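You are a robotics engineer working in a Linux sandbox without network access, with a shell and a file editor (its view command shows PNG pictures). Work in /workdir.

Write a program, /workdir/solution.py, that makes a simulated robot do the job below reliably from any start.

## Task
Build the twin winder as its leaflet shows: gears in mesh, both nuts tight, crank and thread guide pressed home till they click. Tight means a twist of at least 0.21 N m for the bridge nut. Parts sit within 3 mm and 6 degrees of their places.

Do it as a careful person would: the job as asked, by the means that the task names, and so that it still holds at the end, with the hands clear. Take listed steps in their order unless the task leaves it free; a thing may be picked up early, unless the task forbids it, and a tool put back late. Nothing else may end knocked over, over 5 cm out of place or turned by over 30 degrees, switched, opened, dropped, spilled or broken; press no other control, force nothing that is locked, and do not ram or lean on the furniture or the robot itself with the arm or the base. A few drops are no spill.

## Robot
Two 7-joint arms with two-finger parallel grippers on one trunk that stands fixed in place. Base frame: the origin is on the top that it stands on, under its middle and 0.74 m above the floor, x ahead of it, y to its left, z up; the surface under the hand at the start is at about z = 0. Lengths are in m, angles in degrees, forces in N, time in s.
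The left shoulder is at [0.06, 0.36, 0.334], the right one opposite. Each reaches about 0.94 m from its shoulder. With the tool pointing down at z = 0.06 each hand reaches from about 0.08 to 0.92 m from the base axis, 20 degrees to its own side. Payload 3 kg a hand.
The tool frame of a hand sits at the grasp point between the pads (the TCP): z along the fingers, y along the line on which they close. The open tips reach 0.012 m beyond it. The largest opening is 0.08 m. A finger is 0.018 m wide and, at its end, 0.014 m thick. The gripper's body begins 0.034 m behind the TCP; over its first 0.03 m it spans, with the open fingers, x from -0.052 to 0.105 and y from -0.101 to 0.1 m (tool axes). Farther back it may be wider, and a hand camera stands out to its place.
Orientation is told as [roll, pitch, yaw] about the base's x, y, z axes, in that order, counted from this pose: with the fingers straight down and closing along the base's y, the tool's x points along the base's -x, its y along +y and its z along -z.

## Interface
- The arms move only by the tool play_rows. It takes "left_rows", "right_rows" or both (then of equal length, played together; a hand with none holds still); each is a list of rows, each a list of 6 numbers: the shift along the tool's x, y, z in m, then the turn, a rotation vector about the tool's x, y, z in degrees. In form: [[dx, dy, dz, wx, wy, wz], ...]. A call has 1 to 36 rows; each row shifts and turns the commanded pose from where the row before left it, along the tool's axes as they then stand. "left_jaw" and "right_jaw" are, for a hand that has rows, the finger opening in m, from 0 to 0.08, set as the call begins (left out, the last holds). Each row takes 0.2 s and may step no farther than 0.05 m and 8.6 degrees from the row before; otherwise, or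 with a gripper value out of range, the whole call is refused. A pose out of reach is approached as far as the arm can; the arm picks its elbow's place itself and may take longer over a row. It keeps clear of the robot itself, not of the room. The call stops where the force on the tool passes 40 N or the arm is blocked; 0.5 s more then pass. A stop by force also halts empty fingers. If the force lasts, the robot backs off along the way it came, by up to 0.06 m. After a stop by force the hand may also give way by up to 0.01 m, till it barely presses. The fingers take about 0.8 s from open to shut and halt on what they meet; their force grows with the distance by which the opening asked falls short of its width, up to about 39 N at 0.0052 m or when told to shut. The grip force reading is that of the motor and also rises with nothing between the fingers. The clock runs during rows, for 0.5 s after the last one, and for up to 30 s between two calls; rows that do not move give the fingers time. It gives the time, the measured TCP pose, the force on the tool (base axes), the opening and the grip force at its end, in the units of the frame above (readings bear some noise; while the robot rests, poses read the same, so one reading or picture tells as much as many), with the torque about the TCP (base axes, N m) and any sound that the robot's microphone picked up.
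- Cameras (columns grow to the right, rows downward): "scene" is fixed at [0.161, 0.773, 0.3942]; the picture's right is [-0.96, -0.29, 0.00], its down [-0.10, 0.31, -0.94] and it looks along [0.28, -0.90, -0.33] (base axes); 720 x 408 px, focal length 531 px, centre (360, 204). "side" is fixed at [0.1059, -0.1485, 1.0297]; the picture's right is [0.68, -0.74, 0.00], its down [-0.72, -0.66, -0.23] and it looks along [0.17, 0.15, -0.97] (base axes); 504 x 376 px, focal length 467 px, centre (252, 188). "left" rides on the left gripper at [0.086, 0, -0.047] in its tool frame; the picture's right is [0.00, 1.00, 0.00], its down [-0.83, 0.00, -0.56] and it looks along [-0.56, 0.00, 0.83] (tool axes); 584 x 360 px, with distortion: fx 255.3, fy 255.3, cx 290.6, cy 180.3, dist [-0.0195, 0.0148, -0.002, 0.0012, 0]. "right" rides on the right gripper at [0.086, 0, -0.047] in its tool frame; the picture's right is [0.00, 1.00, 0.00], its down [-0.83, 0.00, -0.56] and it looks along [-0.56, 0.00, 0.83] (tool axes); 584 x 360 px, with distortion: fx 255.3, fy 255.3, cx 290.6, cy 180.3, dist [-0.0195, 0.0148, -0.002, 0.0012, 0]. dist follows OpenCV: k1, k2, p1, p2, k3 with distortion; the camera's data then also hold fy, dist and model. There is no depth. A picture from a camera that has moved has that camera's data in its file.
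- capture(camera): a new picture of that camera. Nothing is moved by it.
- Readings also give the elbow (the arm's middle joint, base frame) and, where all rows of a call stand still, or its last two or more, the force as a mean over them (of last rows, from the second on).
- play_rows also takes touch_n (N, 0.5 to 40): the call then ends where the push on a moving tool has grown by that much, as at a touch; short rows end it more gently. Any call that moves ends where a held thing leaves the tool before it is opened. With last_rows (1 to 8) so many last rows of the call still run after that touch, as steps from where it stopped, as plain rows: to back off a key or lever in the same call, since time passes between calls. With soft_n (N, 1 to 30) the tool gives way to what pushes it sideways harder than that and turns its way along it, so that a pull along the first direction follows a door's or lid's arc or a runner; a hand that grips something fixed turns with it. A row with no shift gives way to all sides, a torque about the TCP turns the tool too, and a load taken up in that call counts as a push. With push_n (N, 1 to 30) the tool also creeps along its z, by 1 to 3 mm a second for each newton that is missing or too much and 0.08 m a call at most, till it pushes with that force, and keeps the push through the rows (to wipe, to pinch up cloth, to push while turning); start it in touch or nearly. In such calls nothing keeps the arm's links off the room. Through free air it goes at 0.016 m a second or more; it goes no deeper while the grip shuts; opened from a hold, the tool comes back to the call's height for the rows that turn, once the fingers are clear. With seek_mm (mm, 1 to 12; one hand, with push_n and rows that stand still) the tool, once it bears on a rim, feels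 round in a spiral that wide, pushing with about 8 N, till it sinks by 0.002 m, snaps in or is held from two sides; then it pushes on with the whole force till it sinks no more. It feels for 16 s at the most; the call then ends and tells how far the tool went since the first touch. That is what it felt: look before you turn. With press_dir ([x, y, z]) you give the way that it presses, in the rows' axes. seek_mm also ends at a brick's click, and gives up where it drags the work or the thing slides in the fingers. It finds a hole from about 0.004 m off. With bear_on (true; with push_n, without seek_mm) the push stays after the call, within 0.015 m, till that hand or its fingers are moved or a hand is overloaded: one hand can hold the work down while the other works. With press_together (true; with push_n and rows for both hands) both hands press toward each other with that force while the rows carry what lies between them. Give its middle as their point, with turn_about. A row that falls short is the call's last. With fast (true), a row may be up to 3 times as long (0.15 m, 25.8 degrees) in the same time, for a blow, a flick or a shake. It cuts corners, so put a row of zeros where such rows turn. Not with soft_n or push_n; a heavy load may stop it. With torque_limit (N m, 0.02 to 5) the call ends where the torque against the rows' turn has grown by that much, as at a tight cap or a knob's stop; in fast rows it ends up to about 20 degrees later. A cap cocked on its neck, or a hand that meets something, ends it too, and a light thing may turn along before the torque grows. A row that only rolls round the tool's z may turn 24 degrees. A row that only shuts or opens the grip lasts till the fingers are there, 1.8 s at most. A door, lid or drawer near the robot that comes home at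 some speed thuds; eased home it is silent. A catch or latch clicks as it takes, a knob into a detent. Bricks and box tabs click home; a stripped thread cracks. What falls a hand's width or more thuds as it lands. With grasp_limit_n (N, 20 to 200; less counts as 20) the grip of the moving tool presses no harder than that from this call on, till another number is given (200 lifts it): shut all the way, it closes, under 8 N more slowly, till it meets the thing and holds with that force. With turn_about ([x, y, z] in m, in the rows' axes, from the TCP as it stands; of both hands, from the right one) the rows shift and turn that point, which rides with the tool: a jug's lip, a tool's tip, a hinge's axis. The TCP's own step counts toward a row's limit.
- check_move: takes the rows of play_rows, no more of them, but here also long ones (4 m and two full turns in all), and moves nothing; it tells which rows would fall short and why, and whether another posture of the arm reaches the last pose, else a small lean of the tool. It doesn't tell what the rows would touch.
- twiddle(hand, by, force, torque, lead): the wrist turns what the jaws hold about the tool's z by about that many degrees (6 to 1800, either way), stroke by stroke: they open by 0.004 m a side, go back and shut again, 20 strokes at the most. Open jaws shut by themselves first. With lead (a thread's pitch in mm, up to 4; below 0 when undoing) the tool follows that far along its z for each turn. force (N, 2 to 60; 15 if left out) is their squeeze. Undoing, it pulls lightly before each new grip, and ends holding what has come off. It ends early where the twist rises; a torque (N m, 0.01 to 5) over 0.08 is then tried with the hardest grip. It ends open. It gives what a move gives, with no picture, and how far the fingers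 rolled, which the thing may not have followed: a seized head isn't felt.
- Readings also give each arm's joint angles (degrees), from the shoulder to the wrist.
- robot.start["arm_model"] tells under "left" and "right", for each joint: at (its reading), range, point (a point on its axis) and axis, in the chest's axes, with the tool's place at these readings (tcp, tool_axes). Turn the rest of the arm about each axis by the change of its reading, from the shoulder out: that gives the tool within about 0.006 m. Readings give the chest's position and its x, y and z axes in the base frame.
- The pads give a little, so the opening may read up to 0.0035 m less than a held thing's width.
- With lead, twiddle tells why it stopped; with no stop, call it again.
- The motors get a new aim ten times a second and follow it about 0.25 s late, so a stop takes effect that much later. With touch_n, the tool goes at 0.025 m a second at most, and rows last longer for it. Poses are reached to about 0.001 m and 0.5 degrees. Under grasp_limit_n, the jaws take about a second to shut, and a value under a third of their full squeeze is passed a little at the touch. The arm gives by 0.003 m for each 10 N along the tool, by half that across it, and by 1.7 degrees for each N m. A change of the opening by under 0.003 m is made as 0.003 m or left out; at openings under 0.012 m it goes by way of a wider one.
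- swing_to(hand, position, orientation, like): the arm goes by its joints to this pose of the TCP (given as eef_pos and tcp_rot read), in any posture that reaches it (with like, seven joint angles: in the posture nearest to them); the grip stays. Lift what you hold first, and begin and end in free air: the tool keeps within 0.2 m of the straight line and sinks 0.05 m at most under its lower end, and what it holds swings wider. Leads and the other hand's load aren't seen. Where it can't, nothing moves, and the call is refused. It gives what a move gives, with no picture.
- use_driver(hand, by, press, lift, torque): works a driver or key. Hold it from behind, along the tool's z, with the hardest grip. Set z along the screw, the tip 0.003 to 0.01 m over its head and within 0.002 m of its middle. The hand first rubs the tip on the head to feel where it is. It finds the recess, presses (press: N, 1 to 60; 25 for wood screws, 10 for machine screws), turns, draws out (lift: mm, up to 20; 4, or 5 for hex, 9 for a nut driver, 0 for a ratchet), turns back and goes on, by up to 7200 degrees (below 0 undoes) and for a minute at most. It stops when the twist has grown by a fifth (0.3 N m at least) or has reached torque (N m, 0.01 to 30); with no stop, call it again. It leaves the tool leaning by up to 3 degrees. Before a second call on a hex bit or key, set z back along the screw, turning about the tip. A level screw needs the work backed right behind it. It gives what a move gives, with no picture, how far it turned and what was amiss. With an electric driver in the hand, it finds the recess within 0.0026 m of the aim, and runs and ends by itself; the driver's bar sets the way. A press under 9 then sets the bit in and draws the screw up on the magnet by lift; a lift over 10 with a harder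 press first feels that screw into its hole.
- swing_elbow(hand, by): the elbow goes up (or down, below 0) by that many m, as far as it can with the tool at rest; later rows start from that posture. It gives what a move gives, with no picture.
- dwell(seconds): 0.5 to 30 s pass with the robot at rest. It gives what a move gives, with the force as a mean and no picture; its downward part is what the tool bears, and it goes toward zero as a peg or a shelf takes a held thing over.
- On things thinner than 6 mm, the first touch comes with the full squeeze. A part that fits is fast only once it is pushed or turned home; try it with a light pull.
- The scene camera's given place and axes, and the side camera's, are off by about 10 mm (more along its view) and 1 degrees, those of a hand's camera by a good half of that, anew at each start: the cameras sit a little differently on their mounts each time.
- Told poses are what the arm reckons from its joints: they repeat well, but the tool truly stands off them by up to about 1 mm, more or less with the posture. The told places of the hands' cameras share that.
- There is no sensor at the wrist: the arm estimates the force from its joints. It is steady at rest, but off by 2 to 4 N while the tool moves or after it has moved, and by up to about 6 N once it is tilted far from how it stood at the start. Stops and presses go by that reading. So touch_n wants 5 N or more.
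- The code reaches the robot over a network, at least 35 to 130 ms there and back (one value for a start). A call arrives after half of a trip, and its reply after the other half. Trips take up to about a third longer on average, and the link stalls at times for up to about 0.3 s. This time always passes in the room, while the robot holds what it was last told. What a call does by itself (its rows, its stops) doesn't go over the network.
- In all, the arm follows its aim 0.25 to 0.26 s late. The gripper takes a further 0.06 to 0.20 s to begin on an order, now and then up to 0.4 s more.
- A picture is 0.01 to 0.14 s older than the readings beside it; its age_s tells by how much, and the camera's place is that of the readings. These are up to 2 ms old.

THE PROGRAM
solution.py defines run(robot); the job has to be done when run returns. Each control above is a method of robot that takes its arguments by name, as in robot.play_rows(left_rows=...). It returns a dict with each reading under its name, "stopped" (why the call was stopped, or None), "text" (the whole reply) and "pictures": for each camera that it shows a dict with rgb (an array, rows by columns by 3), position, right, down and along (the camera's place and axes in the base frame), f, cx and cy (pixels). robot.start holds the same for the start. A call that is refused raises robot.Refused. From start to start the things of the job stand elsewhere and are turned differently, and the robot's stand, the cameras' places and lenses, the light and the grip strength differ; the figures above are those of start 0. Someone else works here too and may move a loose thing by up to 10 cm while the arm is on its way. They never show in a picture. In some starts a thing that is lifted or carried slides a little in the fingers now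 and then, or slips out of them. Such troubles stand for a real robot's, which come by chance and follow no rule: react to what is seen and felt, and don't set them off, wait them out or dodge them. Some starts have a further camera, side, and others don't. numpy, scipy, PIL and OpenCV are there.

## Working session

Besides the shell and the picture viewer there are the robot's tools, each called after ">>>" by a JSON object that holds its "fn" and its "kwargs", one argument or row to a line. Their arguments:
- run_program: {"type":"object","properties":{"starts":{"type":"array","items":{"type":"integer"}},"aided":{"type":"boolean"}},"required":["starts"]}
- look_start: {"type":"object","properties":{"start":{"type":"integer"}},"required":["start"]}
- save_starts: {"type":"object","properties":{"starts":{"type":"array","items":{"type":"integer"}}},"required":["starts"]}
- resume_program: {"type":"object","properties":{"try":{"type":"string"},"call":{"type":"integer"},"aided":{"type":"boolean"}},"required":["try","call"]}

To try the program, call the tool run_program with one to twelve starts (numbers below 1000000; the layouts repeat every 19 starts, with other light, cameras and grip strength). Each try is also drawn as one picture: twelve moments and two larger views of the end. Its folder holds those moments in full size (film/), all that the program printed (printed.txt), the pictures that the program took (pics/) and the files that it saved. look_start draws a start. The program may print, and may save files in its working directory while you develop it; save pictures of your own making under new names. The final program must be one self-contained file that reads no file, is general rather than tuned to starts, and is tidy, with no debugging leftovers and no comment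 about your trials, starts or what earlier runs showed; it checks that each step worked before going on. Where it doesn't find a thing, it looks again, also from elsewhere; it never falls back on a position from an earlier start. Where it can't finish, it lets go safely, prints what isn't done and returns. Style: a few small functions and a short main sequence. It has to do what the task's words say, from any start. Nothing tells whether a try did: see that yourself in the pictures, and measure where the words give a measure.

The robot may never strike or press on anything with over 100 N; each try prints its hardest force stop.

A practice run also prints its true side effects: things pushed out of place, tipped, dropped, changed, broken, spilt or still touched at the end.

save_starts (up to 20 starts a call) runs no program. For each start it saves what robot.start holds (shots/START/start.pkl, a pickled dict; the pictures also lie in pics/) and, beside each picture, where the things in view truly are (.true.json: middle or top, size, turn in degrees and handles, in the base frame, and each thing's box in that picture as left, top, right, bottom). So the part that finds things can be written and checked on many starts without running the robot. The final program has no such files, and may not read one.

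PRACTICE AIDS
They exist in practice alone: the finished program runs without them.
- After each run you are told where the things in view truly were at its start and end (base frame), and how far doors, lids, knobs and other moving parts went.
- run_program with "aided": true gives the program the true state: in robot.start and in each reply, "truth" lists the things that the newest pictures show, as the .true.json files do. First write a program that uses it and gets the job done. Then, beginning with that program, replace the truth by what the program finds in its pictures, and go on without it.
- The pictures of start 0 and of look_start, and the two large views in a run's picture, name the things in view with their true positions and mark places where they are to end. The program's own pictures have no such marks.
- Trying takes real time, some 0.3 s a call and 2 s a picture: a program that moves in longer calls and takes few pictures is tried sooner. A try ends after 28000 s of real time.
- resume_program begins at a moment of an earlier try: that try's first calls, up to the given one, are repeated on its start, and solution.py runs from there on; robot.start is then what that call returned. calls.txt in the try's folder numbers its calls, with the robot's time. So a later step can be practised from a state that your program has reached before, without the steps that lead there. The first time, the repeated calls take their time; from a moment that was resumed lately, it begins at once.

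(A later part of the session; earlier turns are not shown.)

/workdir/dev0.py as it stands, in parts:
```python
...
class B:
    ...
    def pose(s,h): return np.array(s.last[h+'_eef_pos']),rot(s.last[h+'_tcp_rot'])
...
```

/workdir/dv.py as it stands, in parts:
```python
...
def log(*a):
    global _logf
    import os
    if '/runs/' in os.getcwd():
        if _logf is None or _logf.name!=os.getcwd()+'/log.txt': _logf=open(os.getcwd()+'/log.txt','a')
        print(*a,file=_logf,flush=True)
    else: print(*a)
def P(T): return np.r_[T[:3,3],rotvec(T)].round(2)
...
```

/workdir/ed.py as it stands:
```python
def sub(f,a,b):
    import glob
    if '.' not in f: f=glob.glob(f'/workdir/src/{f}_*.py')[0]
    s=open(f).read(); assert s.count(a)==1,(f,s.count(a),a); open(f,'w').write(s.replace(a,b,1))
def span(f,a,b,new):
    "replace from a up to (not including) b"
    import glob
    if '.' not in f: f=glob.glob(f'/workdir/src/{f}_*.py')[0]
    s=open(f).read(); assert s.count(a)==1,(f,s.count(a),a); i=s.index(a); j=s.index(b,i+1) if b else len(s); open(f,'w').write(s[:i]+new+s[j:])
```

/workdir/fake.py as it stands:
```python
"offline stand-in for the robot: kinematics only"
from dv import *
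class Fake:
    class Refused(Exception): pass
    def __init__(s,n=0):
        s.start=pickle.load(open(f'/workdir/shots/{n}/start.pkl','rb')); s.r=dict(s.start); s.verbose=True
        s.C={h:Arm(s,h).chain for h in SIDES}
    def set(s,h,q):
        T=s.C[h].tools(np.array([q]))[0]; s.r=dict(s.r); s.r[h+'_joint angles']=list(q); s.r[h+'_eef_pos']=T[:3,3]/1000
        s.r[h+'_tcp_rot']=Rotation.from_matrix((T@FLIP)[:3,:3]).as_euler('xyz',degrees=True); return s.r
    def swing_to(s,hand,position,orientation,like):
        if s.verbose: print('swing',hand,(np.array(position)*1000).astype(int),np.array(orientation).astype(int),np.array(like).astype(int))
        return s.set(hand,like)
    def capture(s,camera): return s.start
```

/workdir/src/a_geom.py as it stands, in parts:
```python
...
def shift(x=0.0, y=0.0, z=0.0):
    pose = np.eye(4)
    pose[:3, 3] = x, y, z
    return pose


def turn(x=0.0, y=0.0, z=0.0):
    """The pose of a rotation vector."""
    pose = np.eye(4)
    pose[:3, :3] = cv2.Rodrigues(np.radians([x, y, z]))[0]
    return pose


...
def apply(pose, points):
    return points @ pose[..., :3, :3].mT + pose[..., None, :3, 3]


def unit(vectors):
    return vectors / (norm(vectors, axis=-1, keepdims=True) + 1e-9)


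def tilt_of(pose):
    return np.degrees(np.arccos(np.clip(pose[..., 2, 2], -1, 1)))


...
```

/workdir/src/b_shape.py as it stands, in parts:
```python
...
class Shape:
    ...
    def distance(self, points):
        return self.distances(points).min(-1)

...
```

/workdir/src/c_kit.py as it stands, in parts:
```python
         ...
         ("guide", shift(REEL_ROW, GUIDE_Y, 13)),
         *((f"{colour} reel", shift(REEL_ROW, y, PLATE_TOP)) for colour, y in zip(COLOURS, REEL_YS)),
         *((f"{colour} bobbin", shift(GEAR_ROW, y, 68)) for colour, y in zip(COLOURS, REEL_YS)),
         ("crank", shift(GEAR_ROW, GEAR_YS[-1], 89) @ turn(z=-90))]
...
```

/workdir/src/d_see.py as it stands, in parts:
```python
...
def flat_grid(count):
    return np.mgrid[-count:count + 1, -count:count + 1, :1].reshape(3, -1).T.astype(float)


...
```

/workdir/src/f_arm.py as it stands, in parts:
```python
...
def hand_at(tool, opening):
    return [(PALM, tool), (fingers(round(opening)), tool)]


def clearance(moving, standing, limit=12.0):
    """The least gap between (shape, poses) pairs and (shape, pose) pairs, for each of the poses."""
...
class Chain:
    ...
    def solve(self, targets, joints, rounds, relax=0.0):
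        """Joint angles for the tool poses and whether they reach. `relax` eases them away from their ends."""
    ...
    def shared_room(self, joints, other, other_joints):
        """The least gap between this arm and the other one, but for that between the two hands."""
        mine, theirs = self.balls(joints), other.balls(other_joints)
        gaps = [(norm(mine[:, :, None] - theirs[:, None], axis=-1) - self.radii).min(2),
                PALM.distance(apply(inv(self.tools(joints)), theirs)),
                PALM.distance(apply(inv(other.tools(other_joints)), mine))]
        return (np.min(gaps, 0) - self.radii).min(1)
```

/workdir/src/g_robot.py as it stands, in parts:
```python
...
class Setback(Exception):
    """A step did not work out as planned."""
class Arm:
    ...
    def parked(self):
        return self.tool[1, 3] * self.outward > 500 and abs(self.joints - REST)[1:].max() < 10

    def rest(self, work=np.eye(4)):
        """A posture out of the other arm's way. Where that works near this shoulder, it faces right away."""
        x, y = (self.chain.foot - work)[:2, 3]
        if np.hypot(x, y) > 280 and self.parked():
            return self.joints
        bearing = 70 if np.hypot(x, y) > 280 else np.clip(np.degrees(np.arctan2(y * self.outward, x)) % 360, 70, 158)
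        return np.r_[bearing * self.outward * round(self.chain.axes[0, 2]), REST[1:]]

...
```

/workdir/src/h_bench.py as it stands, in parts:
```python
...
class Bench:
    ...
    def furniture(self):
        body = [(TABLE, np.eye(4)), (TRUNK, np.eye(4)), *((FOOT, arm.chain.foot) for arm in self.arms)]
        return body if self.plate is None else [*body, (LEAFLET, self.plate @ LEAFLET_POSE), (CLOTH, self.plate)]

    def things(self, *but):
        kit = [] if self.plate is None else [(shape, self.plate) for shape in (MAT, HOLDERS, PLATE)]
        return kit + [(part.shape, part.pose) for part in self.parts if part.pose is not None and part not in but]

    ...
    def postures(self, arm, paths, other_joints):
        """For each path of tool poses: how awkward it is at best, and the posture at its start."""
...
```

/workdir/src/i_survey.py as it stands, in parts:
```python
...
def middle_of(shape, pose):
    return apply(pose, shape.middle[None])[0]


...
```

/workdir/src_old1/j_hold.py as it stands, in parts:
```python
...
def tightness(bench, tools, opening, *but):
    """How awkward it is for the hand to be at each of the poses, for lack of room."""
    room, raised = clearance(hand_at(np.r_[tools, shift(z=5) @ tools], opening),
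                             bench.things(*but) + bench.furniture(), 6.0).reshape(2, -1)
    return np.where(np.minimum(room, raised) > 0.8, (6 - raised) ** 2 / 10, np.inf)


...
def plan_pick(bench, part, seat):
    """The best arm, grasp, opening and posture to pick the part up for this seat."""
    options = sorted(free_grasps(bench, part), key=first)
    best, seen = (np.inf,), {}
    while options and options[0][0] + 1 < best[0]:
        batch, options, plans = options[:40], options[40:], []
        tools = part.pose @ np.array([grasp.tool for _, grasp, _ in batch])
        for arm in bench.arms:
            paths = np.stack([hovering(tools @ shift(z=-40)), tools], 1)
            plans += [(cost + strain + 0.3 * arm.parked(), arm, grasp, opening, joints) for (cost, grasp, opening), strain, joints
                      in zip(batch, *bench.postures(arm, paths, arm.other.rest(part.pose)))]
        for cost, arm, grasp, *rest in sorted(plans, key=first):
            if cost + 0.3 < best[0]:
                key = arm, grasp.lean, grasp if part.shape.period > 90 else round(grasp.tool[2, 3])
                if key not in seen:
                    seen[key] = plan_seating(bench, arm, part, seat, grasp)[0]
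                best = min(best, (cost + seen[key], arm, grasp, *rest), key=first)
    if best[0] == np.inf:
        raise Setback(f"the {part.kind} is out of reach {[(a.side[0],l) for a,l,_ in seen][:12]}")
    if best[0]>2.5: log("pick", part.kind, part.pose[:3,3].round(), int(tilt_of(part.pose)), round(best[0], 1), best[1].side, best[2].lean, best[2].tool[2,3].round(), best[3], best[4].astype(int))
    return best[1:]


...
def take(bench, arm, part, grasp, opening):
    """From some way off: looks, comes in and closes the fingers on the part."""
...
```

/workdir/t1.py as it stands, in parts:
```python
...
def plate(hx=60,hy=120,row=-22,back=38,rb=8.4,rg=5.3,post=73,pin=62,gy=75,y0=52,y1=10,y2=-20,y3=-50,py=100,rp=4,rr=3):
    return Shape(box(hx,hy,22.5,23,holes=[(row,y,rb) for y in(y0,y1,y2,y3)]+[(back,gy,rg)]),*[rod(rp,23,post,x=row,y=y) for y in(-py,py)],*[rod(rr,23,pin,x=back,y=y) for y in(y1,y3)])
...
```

```bash
cd /workdir && cat harness.py dv.py ed.py lg pl t11.py; cat solution.py; ls cache v | head -80
```

```text
"dev only: logging robot proxy, checkpoints, survey cache"
from dv import *
import os,re
def short(t):
    for a,b in ((r'; the commanded pose[^|]*',''),(r'stops so far[^|]*',''),(r'the force on the tool changed by as much as was asked','touch'),(r'stopped in row (\d+) \((left|right) hand\)',r'STOP \1'),(r'the (left|right) tool went since the first touch','went')): t=re.sub(a,b,t)
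    return t
class Proxy:
    def __init__(s,r): s._r=r; s.start=r.start; s.Refused=r.Refused; s.n=0; s.quiet=False
    def __getattr__(s,k):
        f=getattr(s._r,k)
        def g(**a):
            s.n+=1
            try: r=f(**a)
            except s.Refused as e: log(f'    #{s.n} {k} REFUSED',e); raise
            if k=='capture': log(f'    #{s.n} capture',a['camera']); return r
            h=a.get('hand') or ('left' if 'left_rows' in a else 'right')
            o={x:(round(y,4) if isinstance(y,float) else y) for x,y in a.items() if x not in('hand','position','orientation','like','press_dir',h+'_rows')}
            extra=short(' | '.join(l for l in r['text'].split('\n') if not re.match(r'(time|left_|right_|chest |(left|right) joints allow)',l)))
            log(f"    #{s.n} t{r['time']} {k[:5]} {h[0]}",o or '',np.multiply(r[h+'_eef_pos'],1000),'F',r[h+'_force'],'gap',round(r[h+'_finger_gap']*1000,1),extra[:400])
            if k=='swing_to' and abs(np.subtract(r[h+'_joint angles'],a['like'])).max()>15: log('    posture differs',np.round(a['like']),r[h+'_joint angles'])
            return r
        return g
def startno(): return int(re.search(r'start(\d+)',os.getcwd()).group(1))
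def state(b):
    return dict(model=b.robot.start['arm_model'],plate=b.plate,n=b.robot.n,
      parts=[{k:v for k,v in vars(p).items() if k!='shape'} for p in b.parts],
      arms=[{k:(b.parts.index(v) if k=='load' and v else v) for k,v in vars(a).items() if k not in('robot','other','chain','reply')} for a in b.arms])
def restore(b,s,full=True):
    b.plate=s['plate']
    for p,d in zip(b.parts,s['parts']): vars(p).update(d); p.shape=SHAPES[p.kind]
    for a,d in zip(b.arms,s['arms']):
        if full:
            vars(a).update(d); a.load=None if d['load'] is None else b.parts[d['load']]
        else: a.mount_error,a.palette,a.told_error=d['mount_error'],d['palette'],d['told_error']; a.read(a.reply)
def checkpoint(b,name=''):
    pickle.dump(state(b),open(f'ck_{b.robot.n}.pkl','wb')); log('== CHECKPOINT',b.robot.n,name)
def begin(robot,resume=None):
    r=Proxy(robot)
    if resume:
        s=pickle.load(open(f'/workdir/runs/{resume[0]}/ck_{resume[1]}.pkl','rb'))
        base=pickle.load(open('/workdir/cache/start%d.pkl'%startno(),'rb'))
        r.start={**base,**{k:v for k,v in robot.start.items()}}; r.n=s['n']; b=Bench(r); restore(b,s); return b
    os.makedirs('/workdir/cache',exist_ok=True)
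    pickle.dump({k:v for k,v in robot.start.items() if k!='pictures'},open('/workdir/cache/start%d.pkl'%startno(),'wb'))
    b=Bench(r); f='/workdir/cache/survey%d.pkl'%startno()
    if os.path.exists(f): restore(b,pickle.load(open(f,'rb')),False)
    else:
        V=survey(b); pickle.dump(state(b),open(f,'wb'))
        pickle.dump({a.side:(a.mount_error,b.plate,[dict(rgb=x.rgb,lens=x.lens,told=a.told_error@x.told,screens=[p for s,p in x.screens if s is not LEAFLET]) for x in V if x.palette is a.palette]) for a in b.arms},open('survey.pkl','wb'))
        for a in b.arms: log('mount',P(a.mount_error),a.told_error[:3,3])
        log('plate',P(b.plate))
    for p in b.parts: log('part',p.kind,None if p.pose is None else P(p.pose),round(getattr(p,'score',0),2))
    return b
import glob,pickle,time,json,sys
exec(''.join(open(f).read() for f in sorted(glob.glob('/workdir/src/*.py'))))
from dev0 import loadpics,sheet,rect,proj
np.set_printoptions(precision=2,suppress=True,linewidth=170)
def overlay(view,items,centre=None,half=45,k=5,screens=()):
    if centre is None: x0=y0=0; im=view.rgb
    else:
        c=view.project(np.array([centre],float))[0]; x0,y0=int(c[0])-half,int(c[1])-half
        im=cv2.warpAffine(view.rgb,np.float32([[1,0,-x0],[0,1,-y0]]),(2*half,2*half))
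    im=cv2.resize(im,None,fx=k,fy=k,interpolation=cv2.INTER_CUBIC)
    for shape,pose in items:
        for u,v in outline_in(view,shape,pose,screens)[1]:
            cv2.circle(im,(int(round((u-x0+.5)*k-.5)),int(round((v-y0+.5)*k-.5))),1 if k>2 else 0,(0,255,255),-1)
    return im
def edgescore(shape,views,pose):
    s=[]
    for v in views:
        _,px,n,_=outline_in(v,shape,pose)
        if len(px):
            g=norm(sample(v.log,(px+.6*n)[None])-sample(v.log,(px-.6*n)[None]),axis=-1)[0]; s.append(np.sqrt(g))
    return np.concatenate(s).mean()
_logf=None
def log(*a):
    global _logf
    import os
    if '/runs/' in os.getcwd():
        if _logf is None or _logf.name!=os.getcwd()+'/log.txt': _logf=open(os.getcwd()+'/log.txt','a')
        print(*a,file=_logf,flush=True)
    else: print(*a)
def P(T): return np.r_[T[:3,3],rotvec(T)].round(2)
def shot(b,v,items,screens=()):
    cv2.imwrite(f'm{b.robot.n}.jpg',overlay(v,items,k=2,screens=screens)[...,::-1],[cv2.IMWRITE_JPEG_QUALITY,92])
def sub(f,a,b):
    import glob
    if '.' not in f: f=glob.glob(f'/workdir/src/{f}_*.py')[0]
    s=open(f).read(); assert s.count(a)==1,(f,s.count(a),a); open(f,'w').write(s.replace(a,b,1))
def span(f,a,b,new):
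    "replace from a up to (not including) b"
    import glob
    if '.' not in f: f=glob.glob(f'/workdir/src/{f}_*.py')[0]
    s=open(f).read(); assert s.count(a)==1,(f,s.count(a),a); i=s.index(a); j=s.index(b,i+1) if b else len(s); open(f,'w').write(s[:i]+new+s[j:])
#!/bin/bash
# lg start [run] : log without captures
d=$(ls -d /workdir/runs/${2:-*}_start$1 | tail -1); echo $d; grep -v " capture " $d/log.txt | tr -s ' ' | tr -d "'"
#!/bin/bash
export OMP_NUM_THREADS=1 OPENBLAS_NUM_THREADS=1; cd /workdir
echo "$@" | tr ' ' '\n' | xargs -P2 -I{} sh -c 'timeout 300 python3 -u t11.py {} > v/p{}.txt 2>&1'
for n in "$@"; do cat v/p$n.txt; done | tr -s ' ' | sed 's/\.\([] ]\)/\1/g; s/^plan //; s/\[ /[/g' | grep -v "^ \|^Traceback" | cut -c1-170
from fake import *
import dv
OLD=["bush"] * 4 + ["big gear", "spindle gear", "idler gear", "spindle gear", "spacer", "spacer", "bar", "nut", "nut", "guide", "red reel", "green reel", "red bobbin", "green bobbin", "crank"]
def quiet(*a):
    if a[0]!='plan' or a[6]>6 or a[4]!='seat': print(*a)
dv.log=quiet
for n in map(int,sys.argv[1:]):
    b=Bench(Fake(n)); print('start',n); t=time.time()
    import os
    if os.path.exists(f'cache/survey{n}.pkl'):
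        import harness; harness.restore(b,pickle.load(open(f'cache/survey{n}.pkl','rb')),False)
    else:
        b.plate,F=pickle.load(open(f'v/found{n}.pkl','rb')); b.plate[2,3]=0; b.parts=[Part(k) for k in OLD]
        for p,(_,q) in zip(b.parts,F): p.pose=q
    for kind,place in STEPS:
        p=next(p for p in b.parts if p.kind==kind and not p.fitted)
        for k in range(4):
            try: arm,g,q,goal=plan_next(b,p,b.plate@place)
            except Setback as e: print('FAIL',e,P(p.pose)[:3].round(),int(tilt_of(p.pose)),len(list(grasps_of(b,p)))); pickle.dump((b.plate,[(x.kind,x.pose) for x in b.parts],b.parts.index(p),place),open(f'v/fail{n}.pkl','wb')); break
            if goal.name=='seat': break
            p.pose=plan_landing(b,arm,p,goal,g)[1]
            if tilt_of(p.pose)<23: p.pose=shift(*p.pose[:2,3],11 if goal.name=='rack' else 9)@turn(z=yaw_of(p.pose))
        else: print('LOOP',kind)
        p.pose=b.plate@place; p.fitted=True
    print(round(time.time()-t))
import sys
sys.path.insert(0,'/workdir')
from harness import *
def run(robot):
    b=begin(robot); B,A=b.arms
    b.park(B)
    part=shift(340,0,250)@turn(x=-45)
    T=(part@turn(z=90)@turn(y=-90)@FLIP); log('PROBE cam along part axis',T[:3,0]@part[:3,2],T[:3,2])
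    b.go_best(A,T[None,None]); A.move(A.aim,jaw=16); log('PROBE A',A.joints)
    U=np.array([part@shift(z=26)@turn(z=a)@FLIP for a in range(0,360,30)])
    c,q=b.postures(B,np.stack([U@shift(z=-60),U],1),A.joints); cl=clearance(hand_at(U,30),hand_at(A.tool,16)); log('PROBE costs',c.round(1),cl.round(1))
    for j in range(0,12,3):
        if c[j]==np.inf: continue
        try: b.travel(B,q[j])
        except Setback as e: log('PROBE',j,e); continue
        B.move(U[j]@shift(z=-40),jaw=30)
        r=robot.check_move(left_rows=[[0,0,.002,0,0,0]]*26); log('PROBE',j,B.joints,r['text'][:600])
        if cl[j]>1:
            b.view(B); B.move(U[j],step=5,touch_n=7); log('PROBE reached',(B.tool-U[j])[:3,3],B.reply['stopped']); B.move(U[j]@shift(z=-60))
cache:
start0.pkl
start2.pkl
survey0.pkl

v:
a.png
b.png
c.png
fail13.pkl
fail5.pkl
found0.pkl
found1.pkl
found10.pkl
found11.pkl
found12.pkl
found13.pkl
found14.pkl
found2.pkl
found3.pkl
found4.pkl
found5.pkl
found6.pkl
found7.pkl
found8.pkl
found9.pkl
leaf0.png
leaf1.png
leaf2.png
o1.txt
o2.txt
p0.txt
p1.txt
p10.txt
p11.txt
p12.txt
p13.txt
p14.txt
p2.txt
p3.txt
p4.txt
p5.txt
p6.txt
p7.txt
p8.txt
p9.txt
scene0.png
scene1.png
scene2.png
side0.png
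side1.png
side2.png
```

View /workdir/start0/pics/000_side.png

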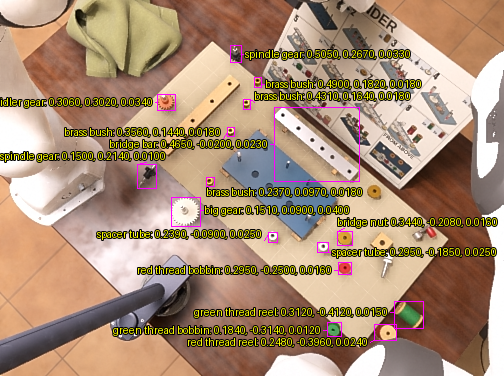

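```bash
cd /workdir && export OMP_NUM_THREADS=1 OPENBLAS_NUM_THREADS=1 && cat > t18.py <<'E'
from fake import *
OLD=["bush"] * 4 + ["big gear", "spindle gear", "idler gear", "spindle gear", "spacer", "spacer", "bar", "nut", "nut", "guide", "red reel", "green reel", "red bobbin", "green bobbin", "crank"]
for n in range(15):
    pl,F=pickle.load(open(f'v/found{n}.pkl','rb'))
    print(n,P(pl)[[0,1,5]].round(),[(k,int(tilt_of(q)),tuple(int(v) for v in q[:2,3])) for k,(_,q) in zip(OLD,F) if q is not None and tilt_of(q)>5])
E
python3 t18.py; cat fake.py; ./pl 0 1 2 3
```

```text
0 [340. -20.  -0.] [('spindle gear', 105, (181, 213)), ('guide', 84, (335, -324)), ('green reel', 89, (313, -435)), ('green bobbin', 35, (186, -314)), ('crank', 90, (458, -316))]
1 [290. -69.   0.] [('guide', 70, (438, -449)), ('crank', 88, (411, -358))]
2 [340. -20.   0.] [('guide', 86, (461, -368)), ('green bobbin', 31, (185, -281)), ('crank', 89, (430, -367))]
3 [340. -19.   0.] [('guide', 83, (484, -293)), ('green reel', 89, (275, -440)), ('crank', 86, (404, -363))]
4 [341. -19.   0.] [('big gear', 24, (178, 225)), ('guide', 88, (311, -356)), ('green bobbin', 30, (183, -317)), ('crank', 91, (544, -297))]
5 [ 290. -120.    0.] [('guide', 84, (441, -517)), ('green reel', 89, (265, -539)), ('crank', 90, (358, -470))]
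6 [340. -20.  -1.] [('big gear', 25, (244, 201)), ('spindle gear', 107, (501, 229)), ('guide', 67, (429, -405)), ('red reel', 89, (306, -436)), ('crank', 89, (517, -267))]
7 [340.  30.  -0.] [('spacer', 87, (181, -241)), ('guide', 83, (463, -262)), ('crank', 117, (379, -342))]
8 [340. -20.   0.] [('guide', 67, (499, -399)), ('crank', 90, (432, -312))]
9 [340. -20.  -0.] [('guide', 85, (380, -378)), ('crank', 49, (517, -308))]
10 [341. -20.   1.] [('big gear', 25, (298, 272)), ('guide', 83, (476, -347)), ('crank', 89, (428, -335))]
11 [290. -70.  -0.] [('bush', 95, (114, 221)), ('idler gear', 39, (238, 210)), ('guide', 83, (380, -380)), ('red reel', 89, (268, -494)), ('crank', 90, (389, -355))]
12 [340. -20.  -0.] [('guide', 83, (415, -318)), ('red reel', 90, (291, -447)), ('crank', 50, (388, -410))]
13 [290.  30.  -0.] [('spindle gear', 104, (453, 278)), ('guide', 83, (312, -255)), ('red reel', 90, (202, -348)), ('crank', 91, (393, -245))]
14 [340. -20.  -0.] [('idler gear', 46, (135, 177)), ('guide', 81, (368, -451)), ('crank', 94, (493, -291))]
"offline stand-in for the robot: kinematics only"
from dv import *
class Fake:
    class Refused(Exception): pass
    def __init__(s,n=0):
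        s.start=pickle.load(open(f'/workdir/shots/{n}/start.pkl','rb')); s.r=dict(s.start); s.verbose=True
        s.C={h:Arm(s,h).chain for h in SIDES}
    def set(s,h,q):
        T=s.C[h].tools(np.array([q]))[0]; s.r=dict(s.r); s.r[h+'_joint angles']=list(q); s.r[h+'_eef_pos']=T[:3,3]/1000
        s.r[h+'_tcp_rot']=Rotation.from_matrix((T@FLIP)[:3,:3]).as_euler('xyz',degrees=True); return s.r
    def swing_to(s,hand,position,orientation,like):
        if s.verbose: print('swing',hand,(np.array(position)*1000).astype(int),np.array(orientation).astype(int),np.array(like).astype(int))
        return s.set(hand,like)
    def capture(s,camera): return s.start
start 0
spindle gear [180 215 19] 107 mat 107 19.8 right slant 19 19 at [-2 1 17] 40 [72 21 1 113 22 54 56]
spindle gear [348 322 31] 107 mat 107 12.5 right slant 2 2 at [-3 1 35] 29 [67 35 0 91 0 49 3]
spindle gear [307 308 31] 107 mat 107 14.0 left slant 17 17 at [-5 2 35] 29 [5 -17 10 161 0 53 -190]
spindle gear [228 -322 31] 107 mat 107 13.0 left slant 2 2 at [-3 1 35] 29 [72 38 0 86 2 56 -105]
LOOP spindle gear
guide [335 -324 14] 83 mat 83 13.3 left slant 0 0 at [-6 -0 24] 24 [66 43 0 77 0 59 -90]
crank [457 -317 19] 88 seat 0 10.2 right slant 20 67 at [29 9 24] 28 [5 -6 -9 153 35 34 -109]
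36
start 1
crank [412 -359 18] 88 seat 0 6.3 right slant 28 59 at [14 5 13] 61 [-9 0 -1 143 21 61 -145]
22
start 2
crank [430 -368 19] 89 seat 0 6.5 left slant 37 52 at [13 5 13] 61 [76 42 -14 95 -14 7 -154]
18
start 3
crank [405 -363 19] 86 seat 0 8.3 right slant 19 67 at [29 8 24] 28 [1 -4 5 147 -3 56 -188]
17
```

View /workdir/v/leaf0.png

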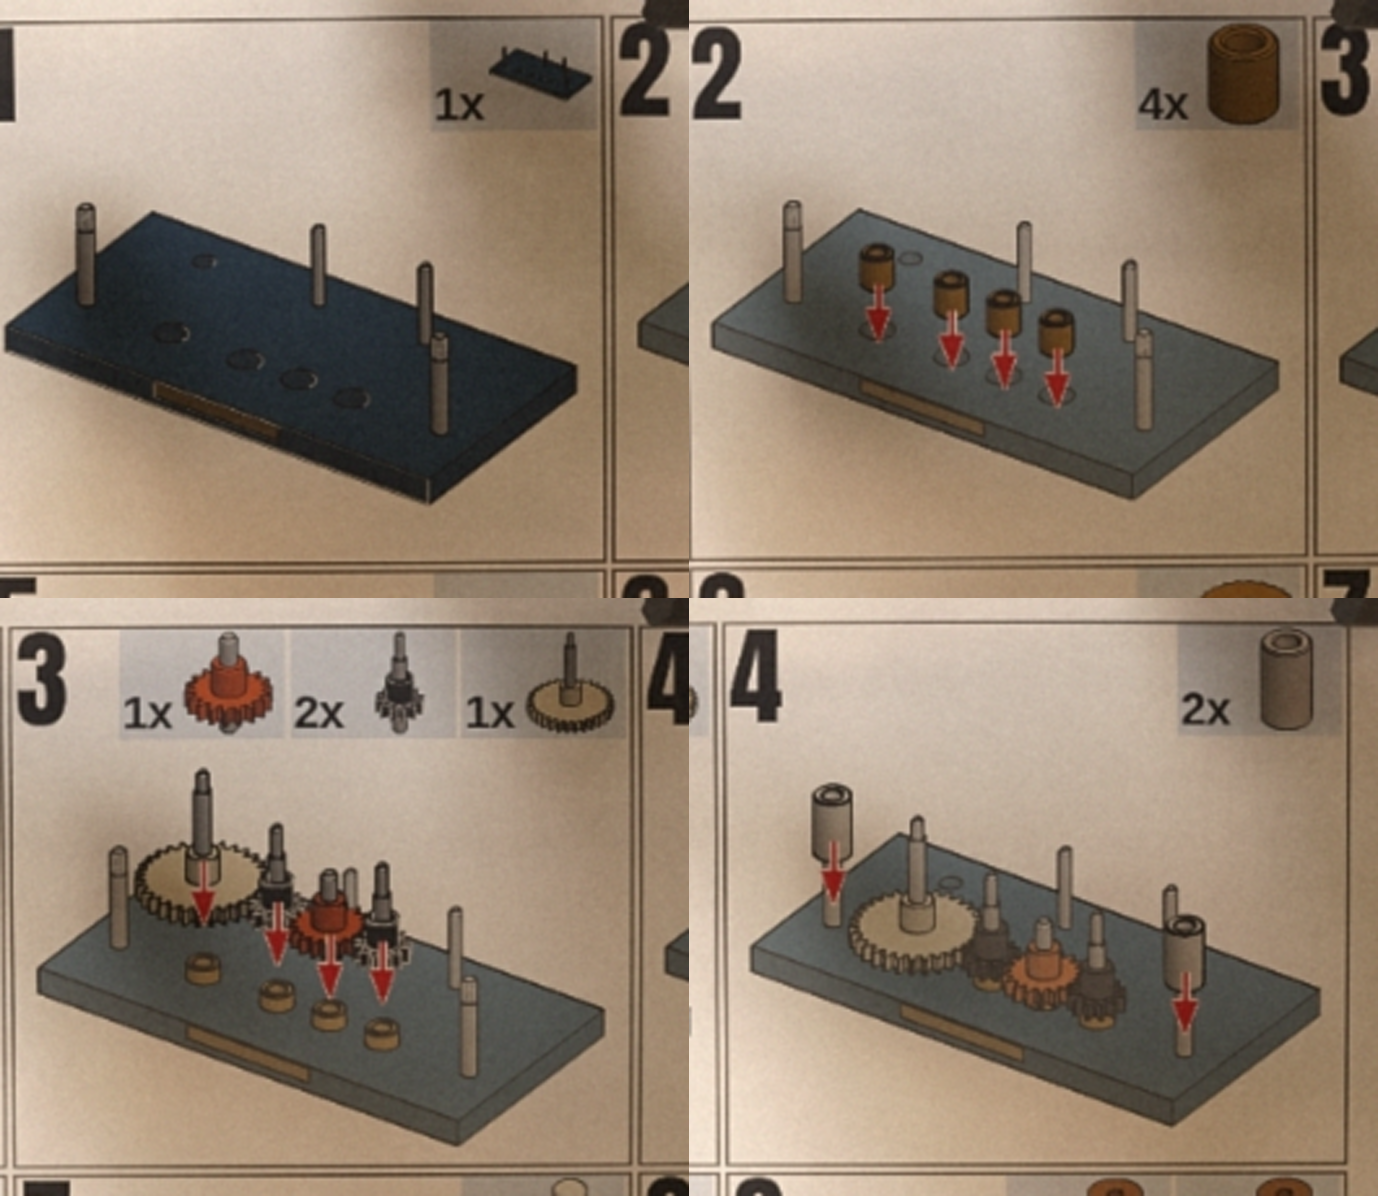

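```bash
cd /workdir && cp src/j_plan.py src_old1/j_plan_v2.py && cat > src/j_plan.py <<'E'

# ---------------------------------------------------------------- choosing how to hold a part and where to take it

HOVER, STANDOFF, RISES = 175, 38, (0, 2.7, 5, 6.5)
# Frames whose y axes are the ways in which the fingers may close on a part.
ROUND = [turn(z=spin) for spin in range(0, 360, 15)]
ENDS = [turn(x=90), turn(x=-90)]
ALONG_X = [turn(z=90), turn(z=-90)]
# Where a part can be held: the pads' middle, the width there and the ways to close. The first is best to seat it.
HOLDS = {"bush": [(0, 0, 18, 16, ROUND), (0, 0, 0, 16, ROUND), (0, 0, 9, 18, ENDS)],
         "big gear": [(0, 0, 49, 8, ROUND), (0, 0, 62, 8, ROUND), (0, 0, 20, 61, ROUND), (0, 0, 3, 8, ROUND)],
         "spindle gear": [(0, 0, 36, 15, ROUND), (0, 0, 48, 8, ROUND), (0, 0, 15, 26, ROUND), (0, 0, 3, 8, ROUND)],
         "idler gear": [(0, 0, 36, 15, ROUND), (0, 0, 49, 8, ROUND), (0, 0, 19, 38, ROUND), (0, 0, 3, 8, ROUND)],
         "spacer": [(0, 0, 27, 18, ROUND), (0, 0, 5, 18, ROUND), (0, 0, 16, 32, ENDS)],
         "bar": [(0, -20, 7, 32, [turn(y=roll) @ way for roll in (0, -13, -16) for way in ALONG_X])],
         "nut": [(0, 0, 13, 29.4, ROUND), (0, 0, 5, 29.4, ROUND), (0, 0, 7, 14, ENDS)],
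         "guide": [(0, 0, 47, 18, ROUND), (0, 0, 21, 10, ROUND), (0, 0, 5, 10, ROUND), (0, 0, 26.5, 53, ENDS)],
         "crank": [(0, 0, 10.5, 20, ROUND), (13.7, 0, 11, 47.3, ALONG_X), (30, 0, 21, 14.6, ROUND), (0, 0, 5.5, 11, ENDS)],
         **{f"{colour} reel": [(0, 0, 38, 31, ROUND), (0, 0, 10, 31, ROUND), (0, 0, 24, 48, ENDS)] for colour in COLOURS},
         **{f"{colour} bobbin": [(0, 0, 11, 25, ROUND), (0, 0, 2, 25, ROUND), (0, 0, 6.5, 13, ENDS)] for colour in COLOURS}}


@dataclass(eq=False)
class Grasp:
    """The tool's pose in the part's frame, the width held, the opening to come in with and the hold's rank."""
    tool: np.ndarray
    width: float
    opening: float = 0.0
    cost: float = 0.0
    rank: int = 0

    def alike(self, part):
        """A key shared by the grasps that differ only by a turn of a round part."""
        return (self.width, *self.tool[2].round(1)) if part.shape.period < 90 else self


def hovering(tools):
    tools = tools.copy()
    tools[..., 2, 3] = np.maximum(tools[..., 2, 3], HOVER)
    return tools


def spun(pose, period=15.0):
    """The pose, turned all the way round the vertical through it."""
    pivot = shift(*pose[:3, 3])
    return np.array([pivot @ turn(z=spin) for spin in np.arange(0, 359, period)]) @ inv(pivot) @ pose


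def slant_cost(tools):
    return ((180 - tilt_of(tools)) / 35) ** 2 + (3 * tools[..., 2, 1]) ** 2


def tightness(bench, tools, opening, *but):
    """How awkward it is for the hand to be at each of the poses, for lack of room."""
    room, raised = clearance(hand_at(np.r_[tools, shift(z=5) @ tools], opening),
                             bench.things(*but) + bench.furniture(), 6.0).reshape(2, -1)
    return np.where(np.minimum(room, raised) > 0.8, (6 - raised) ** 2 / 10, np.inf)


def strain(bench, arm, tools, standoff=0):
    """How awkward it is for the arm to come down to each of the poses, and its postures above them."""
    paths = np.stack([hovering(tools @ shift(z=-standoff)), tools], 1)
    return bench.postures(arm, paths, arm.other.rest(tools[0]))


def bite(shape, grips, width):
    """The area over which the shape meets the pad that has less of it."""
    pads = [flat_grid(4)[:, [0, 2, 1]] * 2 + [0, side * (width / 2 - 2), 3] for side in (1, -1)]
    return 4 * np.min([(shape.distance(apply(grip_poses, pad)) < 0).sum(1) for grip_poses in [grips] for pad in pads], 0)


def grips_on(part, pose, hold):
    """The best ways to take that hold of the part from above while it has this pose, and their costs."""
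    (*point, width, ways), up = hold, pose[2, :3]
    ways = turn(z=np.degrees(np.arctan2(up[1], up[0])) * (ways is ROUND)) @ ways
    turns = np.vstack([ways @ turn(y=lean) @ FLIP @ shift(z=-3) for lean in np.arange(-180, 180, 7.5)])
    turns = turns[(tilt_of(pose @ turns) > 125) & (slant_cost(pose @ turns) < 3.5)]
    grips = np.vstack([shift(*point + rise * up) @ turns for rise in RISES])
    area = bite(part.shape, grips, width)
    costs = (np.repeat(RISES, len(turns)) / 5.5) ** 4 + (35 / (area + 1)) ** 2 + slant_cost(pose @ grips)
    costs[(area < 24) | (clearance(hand_at(grips, width + 5), [(part.shape, np.eye(4))], 1.0) < 0.5)] = np.inf
    order = np.argsort(costs)[:min(np.isfinite(costs).sum(), 500)]
    return grips[order], costs[order]


def grasps_of(bench, part):
    """The grasps for which there is room round the part."""
    for rank, hold in enumerate(HOLDS[part.kind]):
        for grips, costs in zip(*(np.array_split(each, 5) for each in grips_on(part, part.pose, hold))):
            poses, width = part.pose @ np.r_[grips, grips @ shift(z=-STANDOFF)], hold[3]
            wide, narrow = (tightness(bench, poses, width + spare, part).reshape(2, -1).max(0) + costs + 7 / spare
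                            for spare in (14, 7))
            yield from (Grasp(grip, width, width + (14 if a < b else 7), min(a, b), rank)
                        for grip, a, b in zip(grips, wide, narrow) if b < np.inf)


class Landing:
    """Setting a part down in one of some poses, which differ by level shifts and turns only."""

    def __init__(self, bench, part, poses, costs=0.0, on_seat=False):
        self.bench, self.part, self.poses, self.costs, self.on_seat = bench, part, poses, costs, on_seat
        self.known = {}

    def rough_cost(self, grasp):
        slant = slant_cost(self.poses[0] @ grasp.tool)
        return 4 * slant + 1.5 * grasp.rank ** 2 if self.on_seat else slant + 14

    def cost(self, arm, grasp):
        key = arm, grasp.alike(self.part) if self.on_seat else grasp
        if key not in self.known:
            self.known[key] = self.plan(arm, grasp)[0]
        return self.known[key]

    def plan(self, arm, grasp):
        """The cost of the best pose for the part so held, that pose and the arm's posture above it."""
        tools = self.poses @ grasp.tool
        costs = self.costs + tightness(self.bench, shift(z=1) @ tools, grasp.width + 7, self.part)
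        free = np.flatnonzero(costs < np.inf)
        if not len(free):
            return np.inf, None, None
        strains, joints = strain(self.bench, arm, tools[free])
        best = np.argmin(costs[free] + strains)
        return costs[free[best]] + strains[best], self.poses[free[best]], joints[best]


class Handover:
    """Passing a part to the other hand, which takes it from the top for a landing."""

    def __init__(self, landing):
        self.landing, self.part, self.known = landing, landing.part, {}
        hold = HOLDS[self.part.kind][0]
        self.grips, costs = grips_on(self.part, landing.poses[0], hold)
        self.takes = [Grasp(grip, hold[3], hold[3] + 10, cost) for grip, cost in zip(self.grips, costs)]
        self.costs = costs + [landing.rough_cost(take) for take in self.takes]

    def rough_cost(self, grasp):
        """The giving hand has to leave the top free."""
        top = inv(grasp.tool) @ self.grips[0]
        return 2 + 20 * max(0, top[2, 2] - 0.2) + 0.3 * max(0, 22 - norm(top[:3, 3]))

    def cost(self, arm, grasp):
        key = arm, grasp.alike(self.part)
        if key not in self.known:
            self.known[key] = min([cost for cost, _ in self.choices(arm, grasp, 2)], default=np.inf)
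        return self.known[key]

    def choices(self, arm, grasp, count):
        """The best grasps for the other hand, after their costs."""
        path = np.vstack([self.grips @ shift(z=-back) for back in (0, 25)])
        giver = hand_at(grasp.tool, grasp.width + 7) + hand_at(grasp.tool @ shift(z=-20), grasp.width + 7)
        room = clearance(hand_at(path, self.takes[0].opening), giver, 9.0).reshape(2, -1).min(0)
        costs = np.where(room > 3, self.costs + (9 - room) ** 2 / 20, np.inf)
        return [(costs[i] + self.landing.cost(arm.other, self.takes[i]), self.takes[i])
                for i in np.argsort(costs)[:count] if costs[i] < np.inf]

    def plan(self, arm, grasp):
        """The cost of the best meeting, the other hand's grasp, and both arms' postures before it closes in."""
        meetings = [(cost + effort, take, *postures) for cost, take in self.choices(arm, grasp, 8)
                    for effort, *postures in [plan_meeting(self.landing.bench, arm, grasp.tool, take.tool)]]
        return min(meetings, key=first, default=(np.inf, None, None, None))


def plan_meeting(bench, arm, giving, taking):
    """How awkward it is for the hands to meet over the plate, each from its own side, and the arms' postures."""
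    across = unit(taking[:3, 2] - giving[:3, 2]) * arm.outward
    between = shift(*giving[:3, 3])
    between[:3, :3] = Rotation.align_vectors([across], [[0, 1, 0]])[0].as_matrix()
    poses = np.array([shift(bench.plate[0, 3], 0, 215) @ turn(z=yaw) @ turn(y=roll) @ inv(between)
                      for yaw in (0, -25, 25) for roll in range(0, 360, 20)])
    standing = [*bench.furniture(), (TABLE, shift(z=PARTS_TOP))]
    poses = poses[clearance(hand_at(poses @ giving, 60) + hand_at(poses @ taking, 60), standing, 20.0) >= 20]
    if not len(poses):
        return np.inf, None, None
    paths = poses[:, None] @ taking @ [shift(z=-2 * STANDOFF), np.eye(4)]
    (mine, joints), (theirs, other_joints) = (bench.postures(hand, path, hand.other.rest())
                                              for hand, path in ((arm, poses[:, None] @ giving), (arm.other, paths)))
    closest, _ = arm.other.chain.solve(paths[:, 1], other_joints, 6)
    costs = np.where(arm.chain.shared_room(joints, arm.other.chain, closest) > 10, mine + theirs, np.inf)
    return costs.min(), joints[costs.argmin()], other_joints[costs.argmin()]


def seat_landings(bench, part, seat):
    """The part on its seat, in all the ways that look the same."""
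    ends = [np.eye(4)] + part.shape.reversible * [shift(*part.shape.middle) @ FLIP @ shift(*-part.shape.middle)]
    return [Landing(bench, part, spun(seat, part.shape.period or 15) @ end, on_seat=True) for end in ends]


def mat_landings(bench, part, pose):
    """The part, resting as in this pose, on the roomiest spot of the mat on either side of the plate."""
    resting = shift(*-middle_of(part.shape, pose)[:2], MAT_TOP - apply(pose, part.shape.rims[:, :3])[:, 2].min()) @ pose
    for side in (1, -1):
        spots = apply(bench.plate, np.array([(x, side * y, 22) for x in range(-110, 100, 15) for y in range(0, 320, 15)]))
        room = np.min([shape.distance(apply(inv(at), spots)) for shape, at in bench.things(part)[1:]], 0)
        spot = spots[np.argmax(np.minimum(room, 70) - abs(spots[:, 1]) / 50 - abs(spots[:, 0] - 330) / 8)]
        poses = spun(shift(*spot[:2])) @ resting
        yield Landing(bench, part, poses, 8.0 * (norm((poses - pose)[:, :3, 2:] * [100, 1], axis=(1, 2)) < 70))


def plan_pick(bench, part, seat):
    """The arm, grasp, first posture and goal that bring the part to its seat, or else to a handier place."""
    goals = seat_landings(bench, part, seat)
    goals += [*map(Handover, goals), *mat_landings(bench, part, part.pose)]
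    options = sorted(((grasp.cost + goal.rough_cost(grasp), grasp, goal)
                      for grasp in grasps_of(bench, part) for goal in goals), key=first)
    best, efforts = (40,), {}
    while options and options[0][0] + 1 < best[0]:
        batch, options = options[:40], options[40:]
        if new := [grasp for _, grasp, _ in batch if grasp not in efforts]:
            tools = part.pose @ np.array([grasp.tool for grasp in new])
            efforts.update(zip(new, zip(*(zip(*strain(bench, arm, tools, STANDOFF)) for arm in bench.arms))))
        plans = [(cost + effort + 0.5 * arm.parked(), arm, grasp, joints, goal) for cost, grasp, goal in batch
                 for arm, (effort, joints) in zip(bench.arms, efforts[grasp])]
        for cost, arm, grasp, joints, goal in sorted(plans, key=first):
            if cost + 0.3 < best[0] and len(goal.known) < 60:
                best = min(best, (cost + goal.cost(arm, grasp), arm, grasp, joints, goal), key=first)
    if len(best) == 1:
        raise Setback(f"the {part.kind} is out of reach")
    log("plan", part.kind, part.pose[:3,3].round(), int(tilt_of(part.pose)), 'air' if isinstance(best[4], Handover) else 'seat' if best[4].on_seat else 'mat', 0, round(best[0], 1), best[1].side, 'slant', int(180-tilt_of(part.pose@best[2].tool)), int(180-tilt_of(getattr(best[4],'landing',best[4]).poses[0]@best[2].tool)), 'at', best[2].tool[:3,3].round(), int(best[2].opening), best[3].astype(int))
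    return best[1:]
E
python3 - <<'E'
from ed import *
sub('j','[(shape.distance(apply(grip_poses, pad)) < 0).sum(1) for grip_poses in [grips] for pad in pads]','[(shape.distance(apply(grips, pad)) < 0).sum(1) for pad in pads]')
span('/workdir/t11.py','            try: arm,g,q,goal','        else: print(','''            t1=time.time()
            try: arm,g,q,goal=plan_pick(b,p,b.plate@place)
            except Setback as e: print('FAIL',e,P(p.pose)[:3].round(),int(tilt_of(p.pose)),len(list(grasps_of(b,p))),round(time.time()-t1)); pickle.dump((b.plate,[(x.kind,x.pose) for x in b.parts],b.parts.index(p),place),open(f'v/fail{n}.pkl','wb')); break
            if time.time()-t1>8: print('SLOW',round(time.time()-t1))
            if isinstance(goal,Handover):
                t1=time.time(); c,take,qa,qb=goal.plan(arm,g); print('-> meet',round(c,1),*([int(180-tilt_of(goal.landing.poses[0]@take.tool)),take.tool[:3,3].round(),qa.astype(int),qb.astype(int)] if take and qa is not None else []),round(time.time()-t1)); break
            if goal.on_seat: break
            p.pose=goal.plan(arm,g)[1]
''')
E
./pl 0 2
```

```text
start 0
spindle gear [180 215 19] 107 air 0 4.3 right slant 27 135 at [-4 1 12] 40 [67 23 4 109 27 60 51]
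-> meet 2.6 0 [-0 -0 39] [25 3 4 150 94 73 83] [20 -1 -7 152 78 81 -180] 1
guide [335 -324 14] 83 air 0 3.1 left slant 0 82 at [-6 -0 22] 24 [67 43 -2 77 2 59 88]
-> meet 1.7 0 [0 -0 53] [31 8 0 137 65 78 -78] [23 7 -5 130 55 89 -75] 1
green reel [312 -436 17] 89 air 0 4.6 left slant 16 82 at [-6 1 10] 38 [76 56 -1 56 -13 56 -186]
-> meet 1.7 0 [0 -0 41] [29 12 0 134 66 85 -73] [20 14 -4 126 56 95 -72] 1
green bobbin [186 -315 7] 33 seat 0 8.5 left slant 14 45 at [-4 0 15] 39 [72 29 5 103 14 39 -102]
crank [457 -317 19] 88 air 0 10.4 left slant 17 105 at [13 9 10] 61 [52 52 4 63 14 56 -56]
-> meet 5.2 14 [1 -0 18] [27 11 0 141 80 85 -89] [21 8 -6 140 70 92 -138] 1
28
start 2
guide [461 -368 16] 86 air 0 3.2 right slant 3 82 at [-6 -0 22] 24 [0 -3 0 149 -1 38 -18]
-> meet 1.8 0 [0 -0 53] [30 8 0 136 65 78 -77] [22 8 -5 130 55 89 -82] 1
green bobbin [186 -281 6] 31 seat 0 6.7 left slant 10 37 at [-3 -0 16] 39 [74 24 3 111 10 37 -100]
crank [430 -368 19] 89 air 0 7.2 right slant 30 119 at [13 8 10] 61 [-11 -4 -1 148 26 59 -157]
-> meet 3.3 0 [-0 0 14] [33 0 0 149 88 64 -102] [-76 83 81 155 -32 32 -123] 1
25
```

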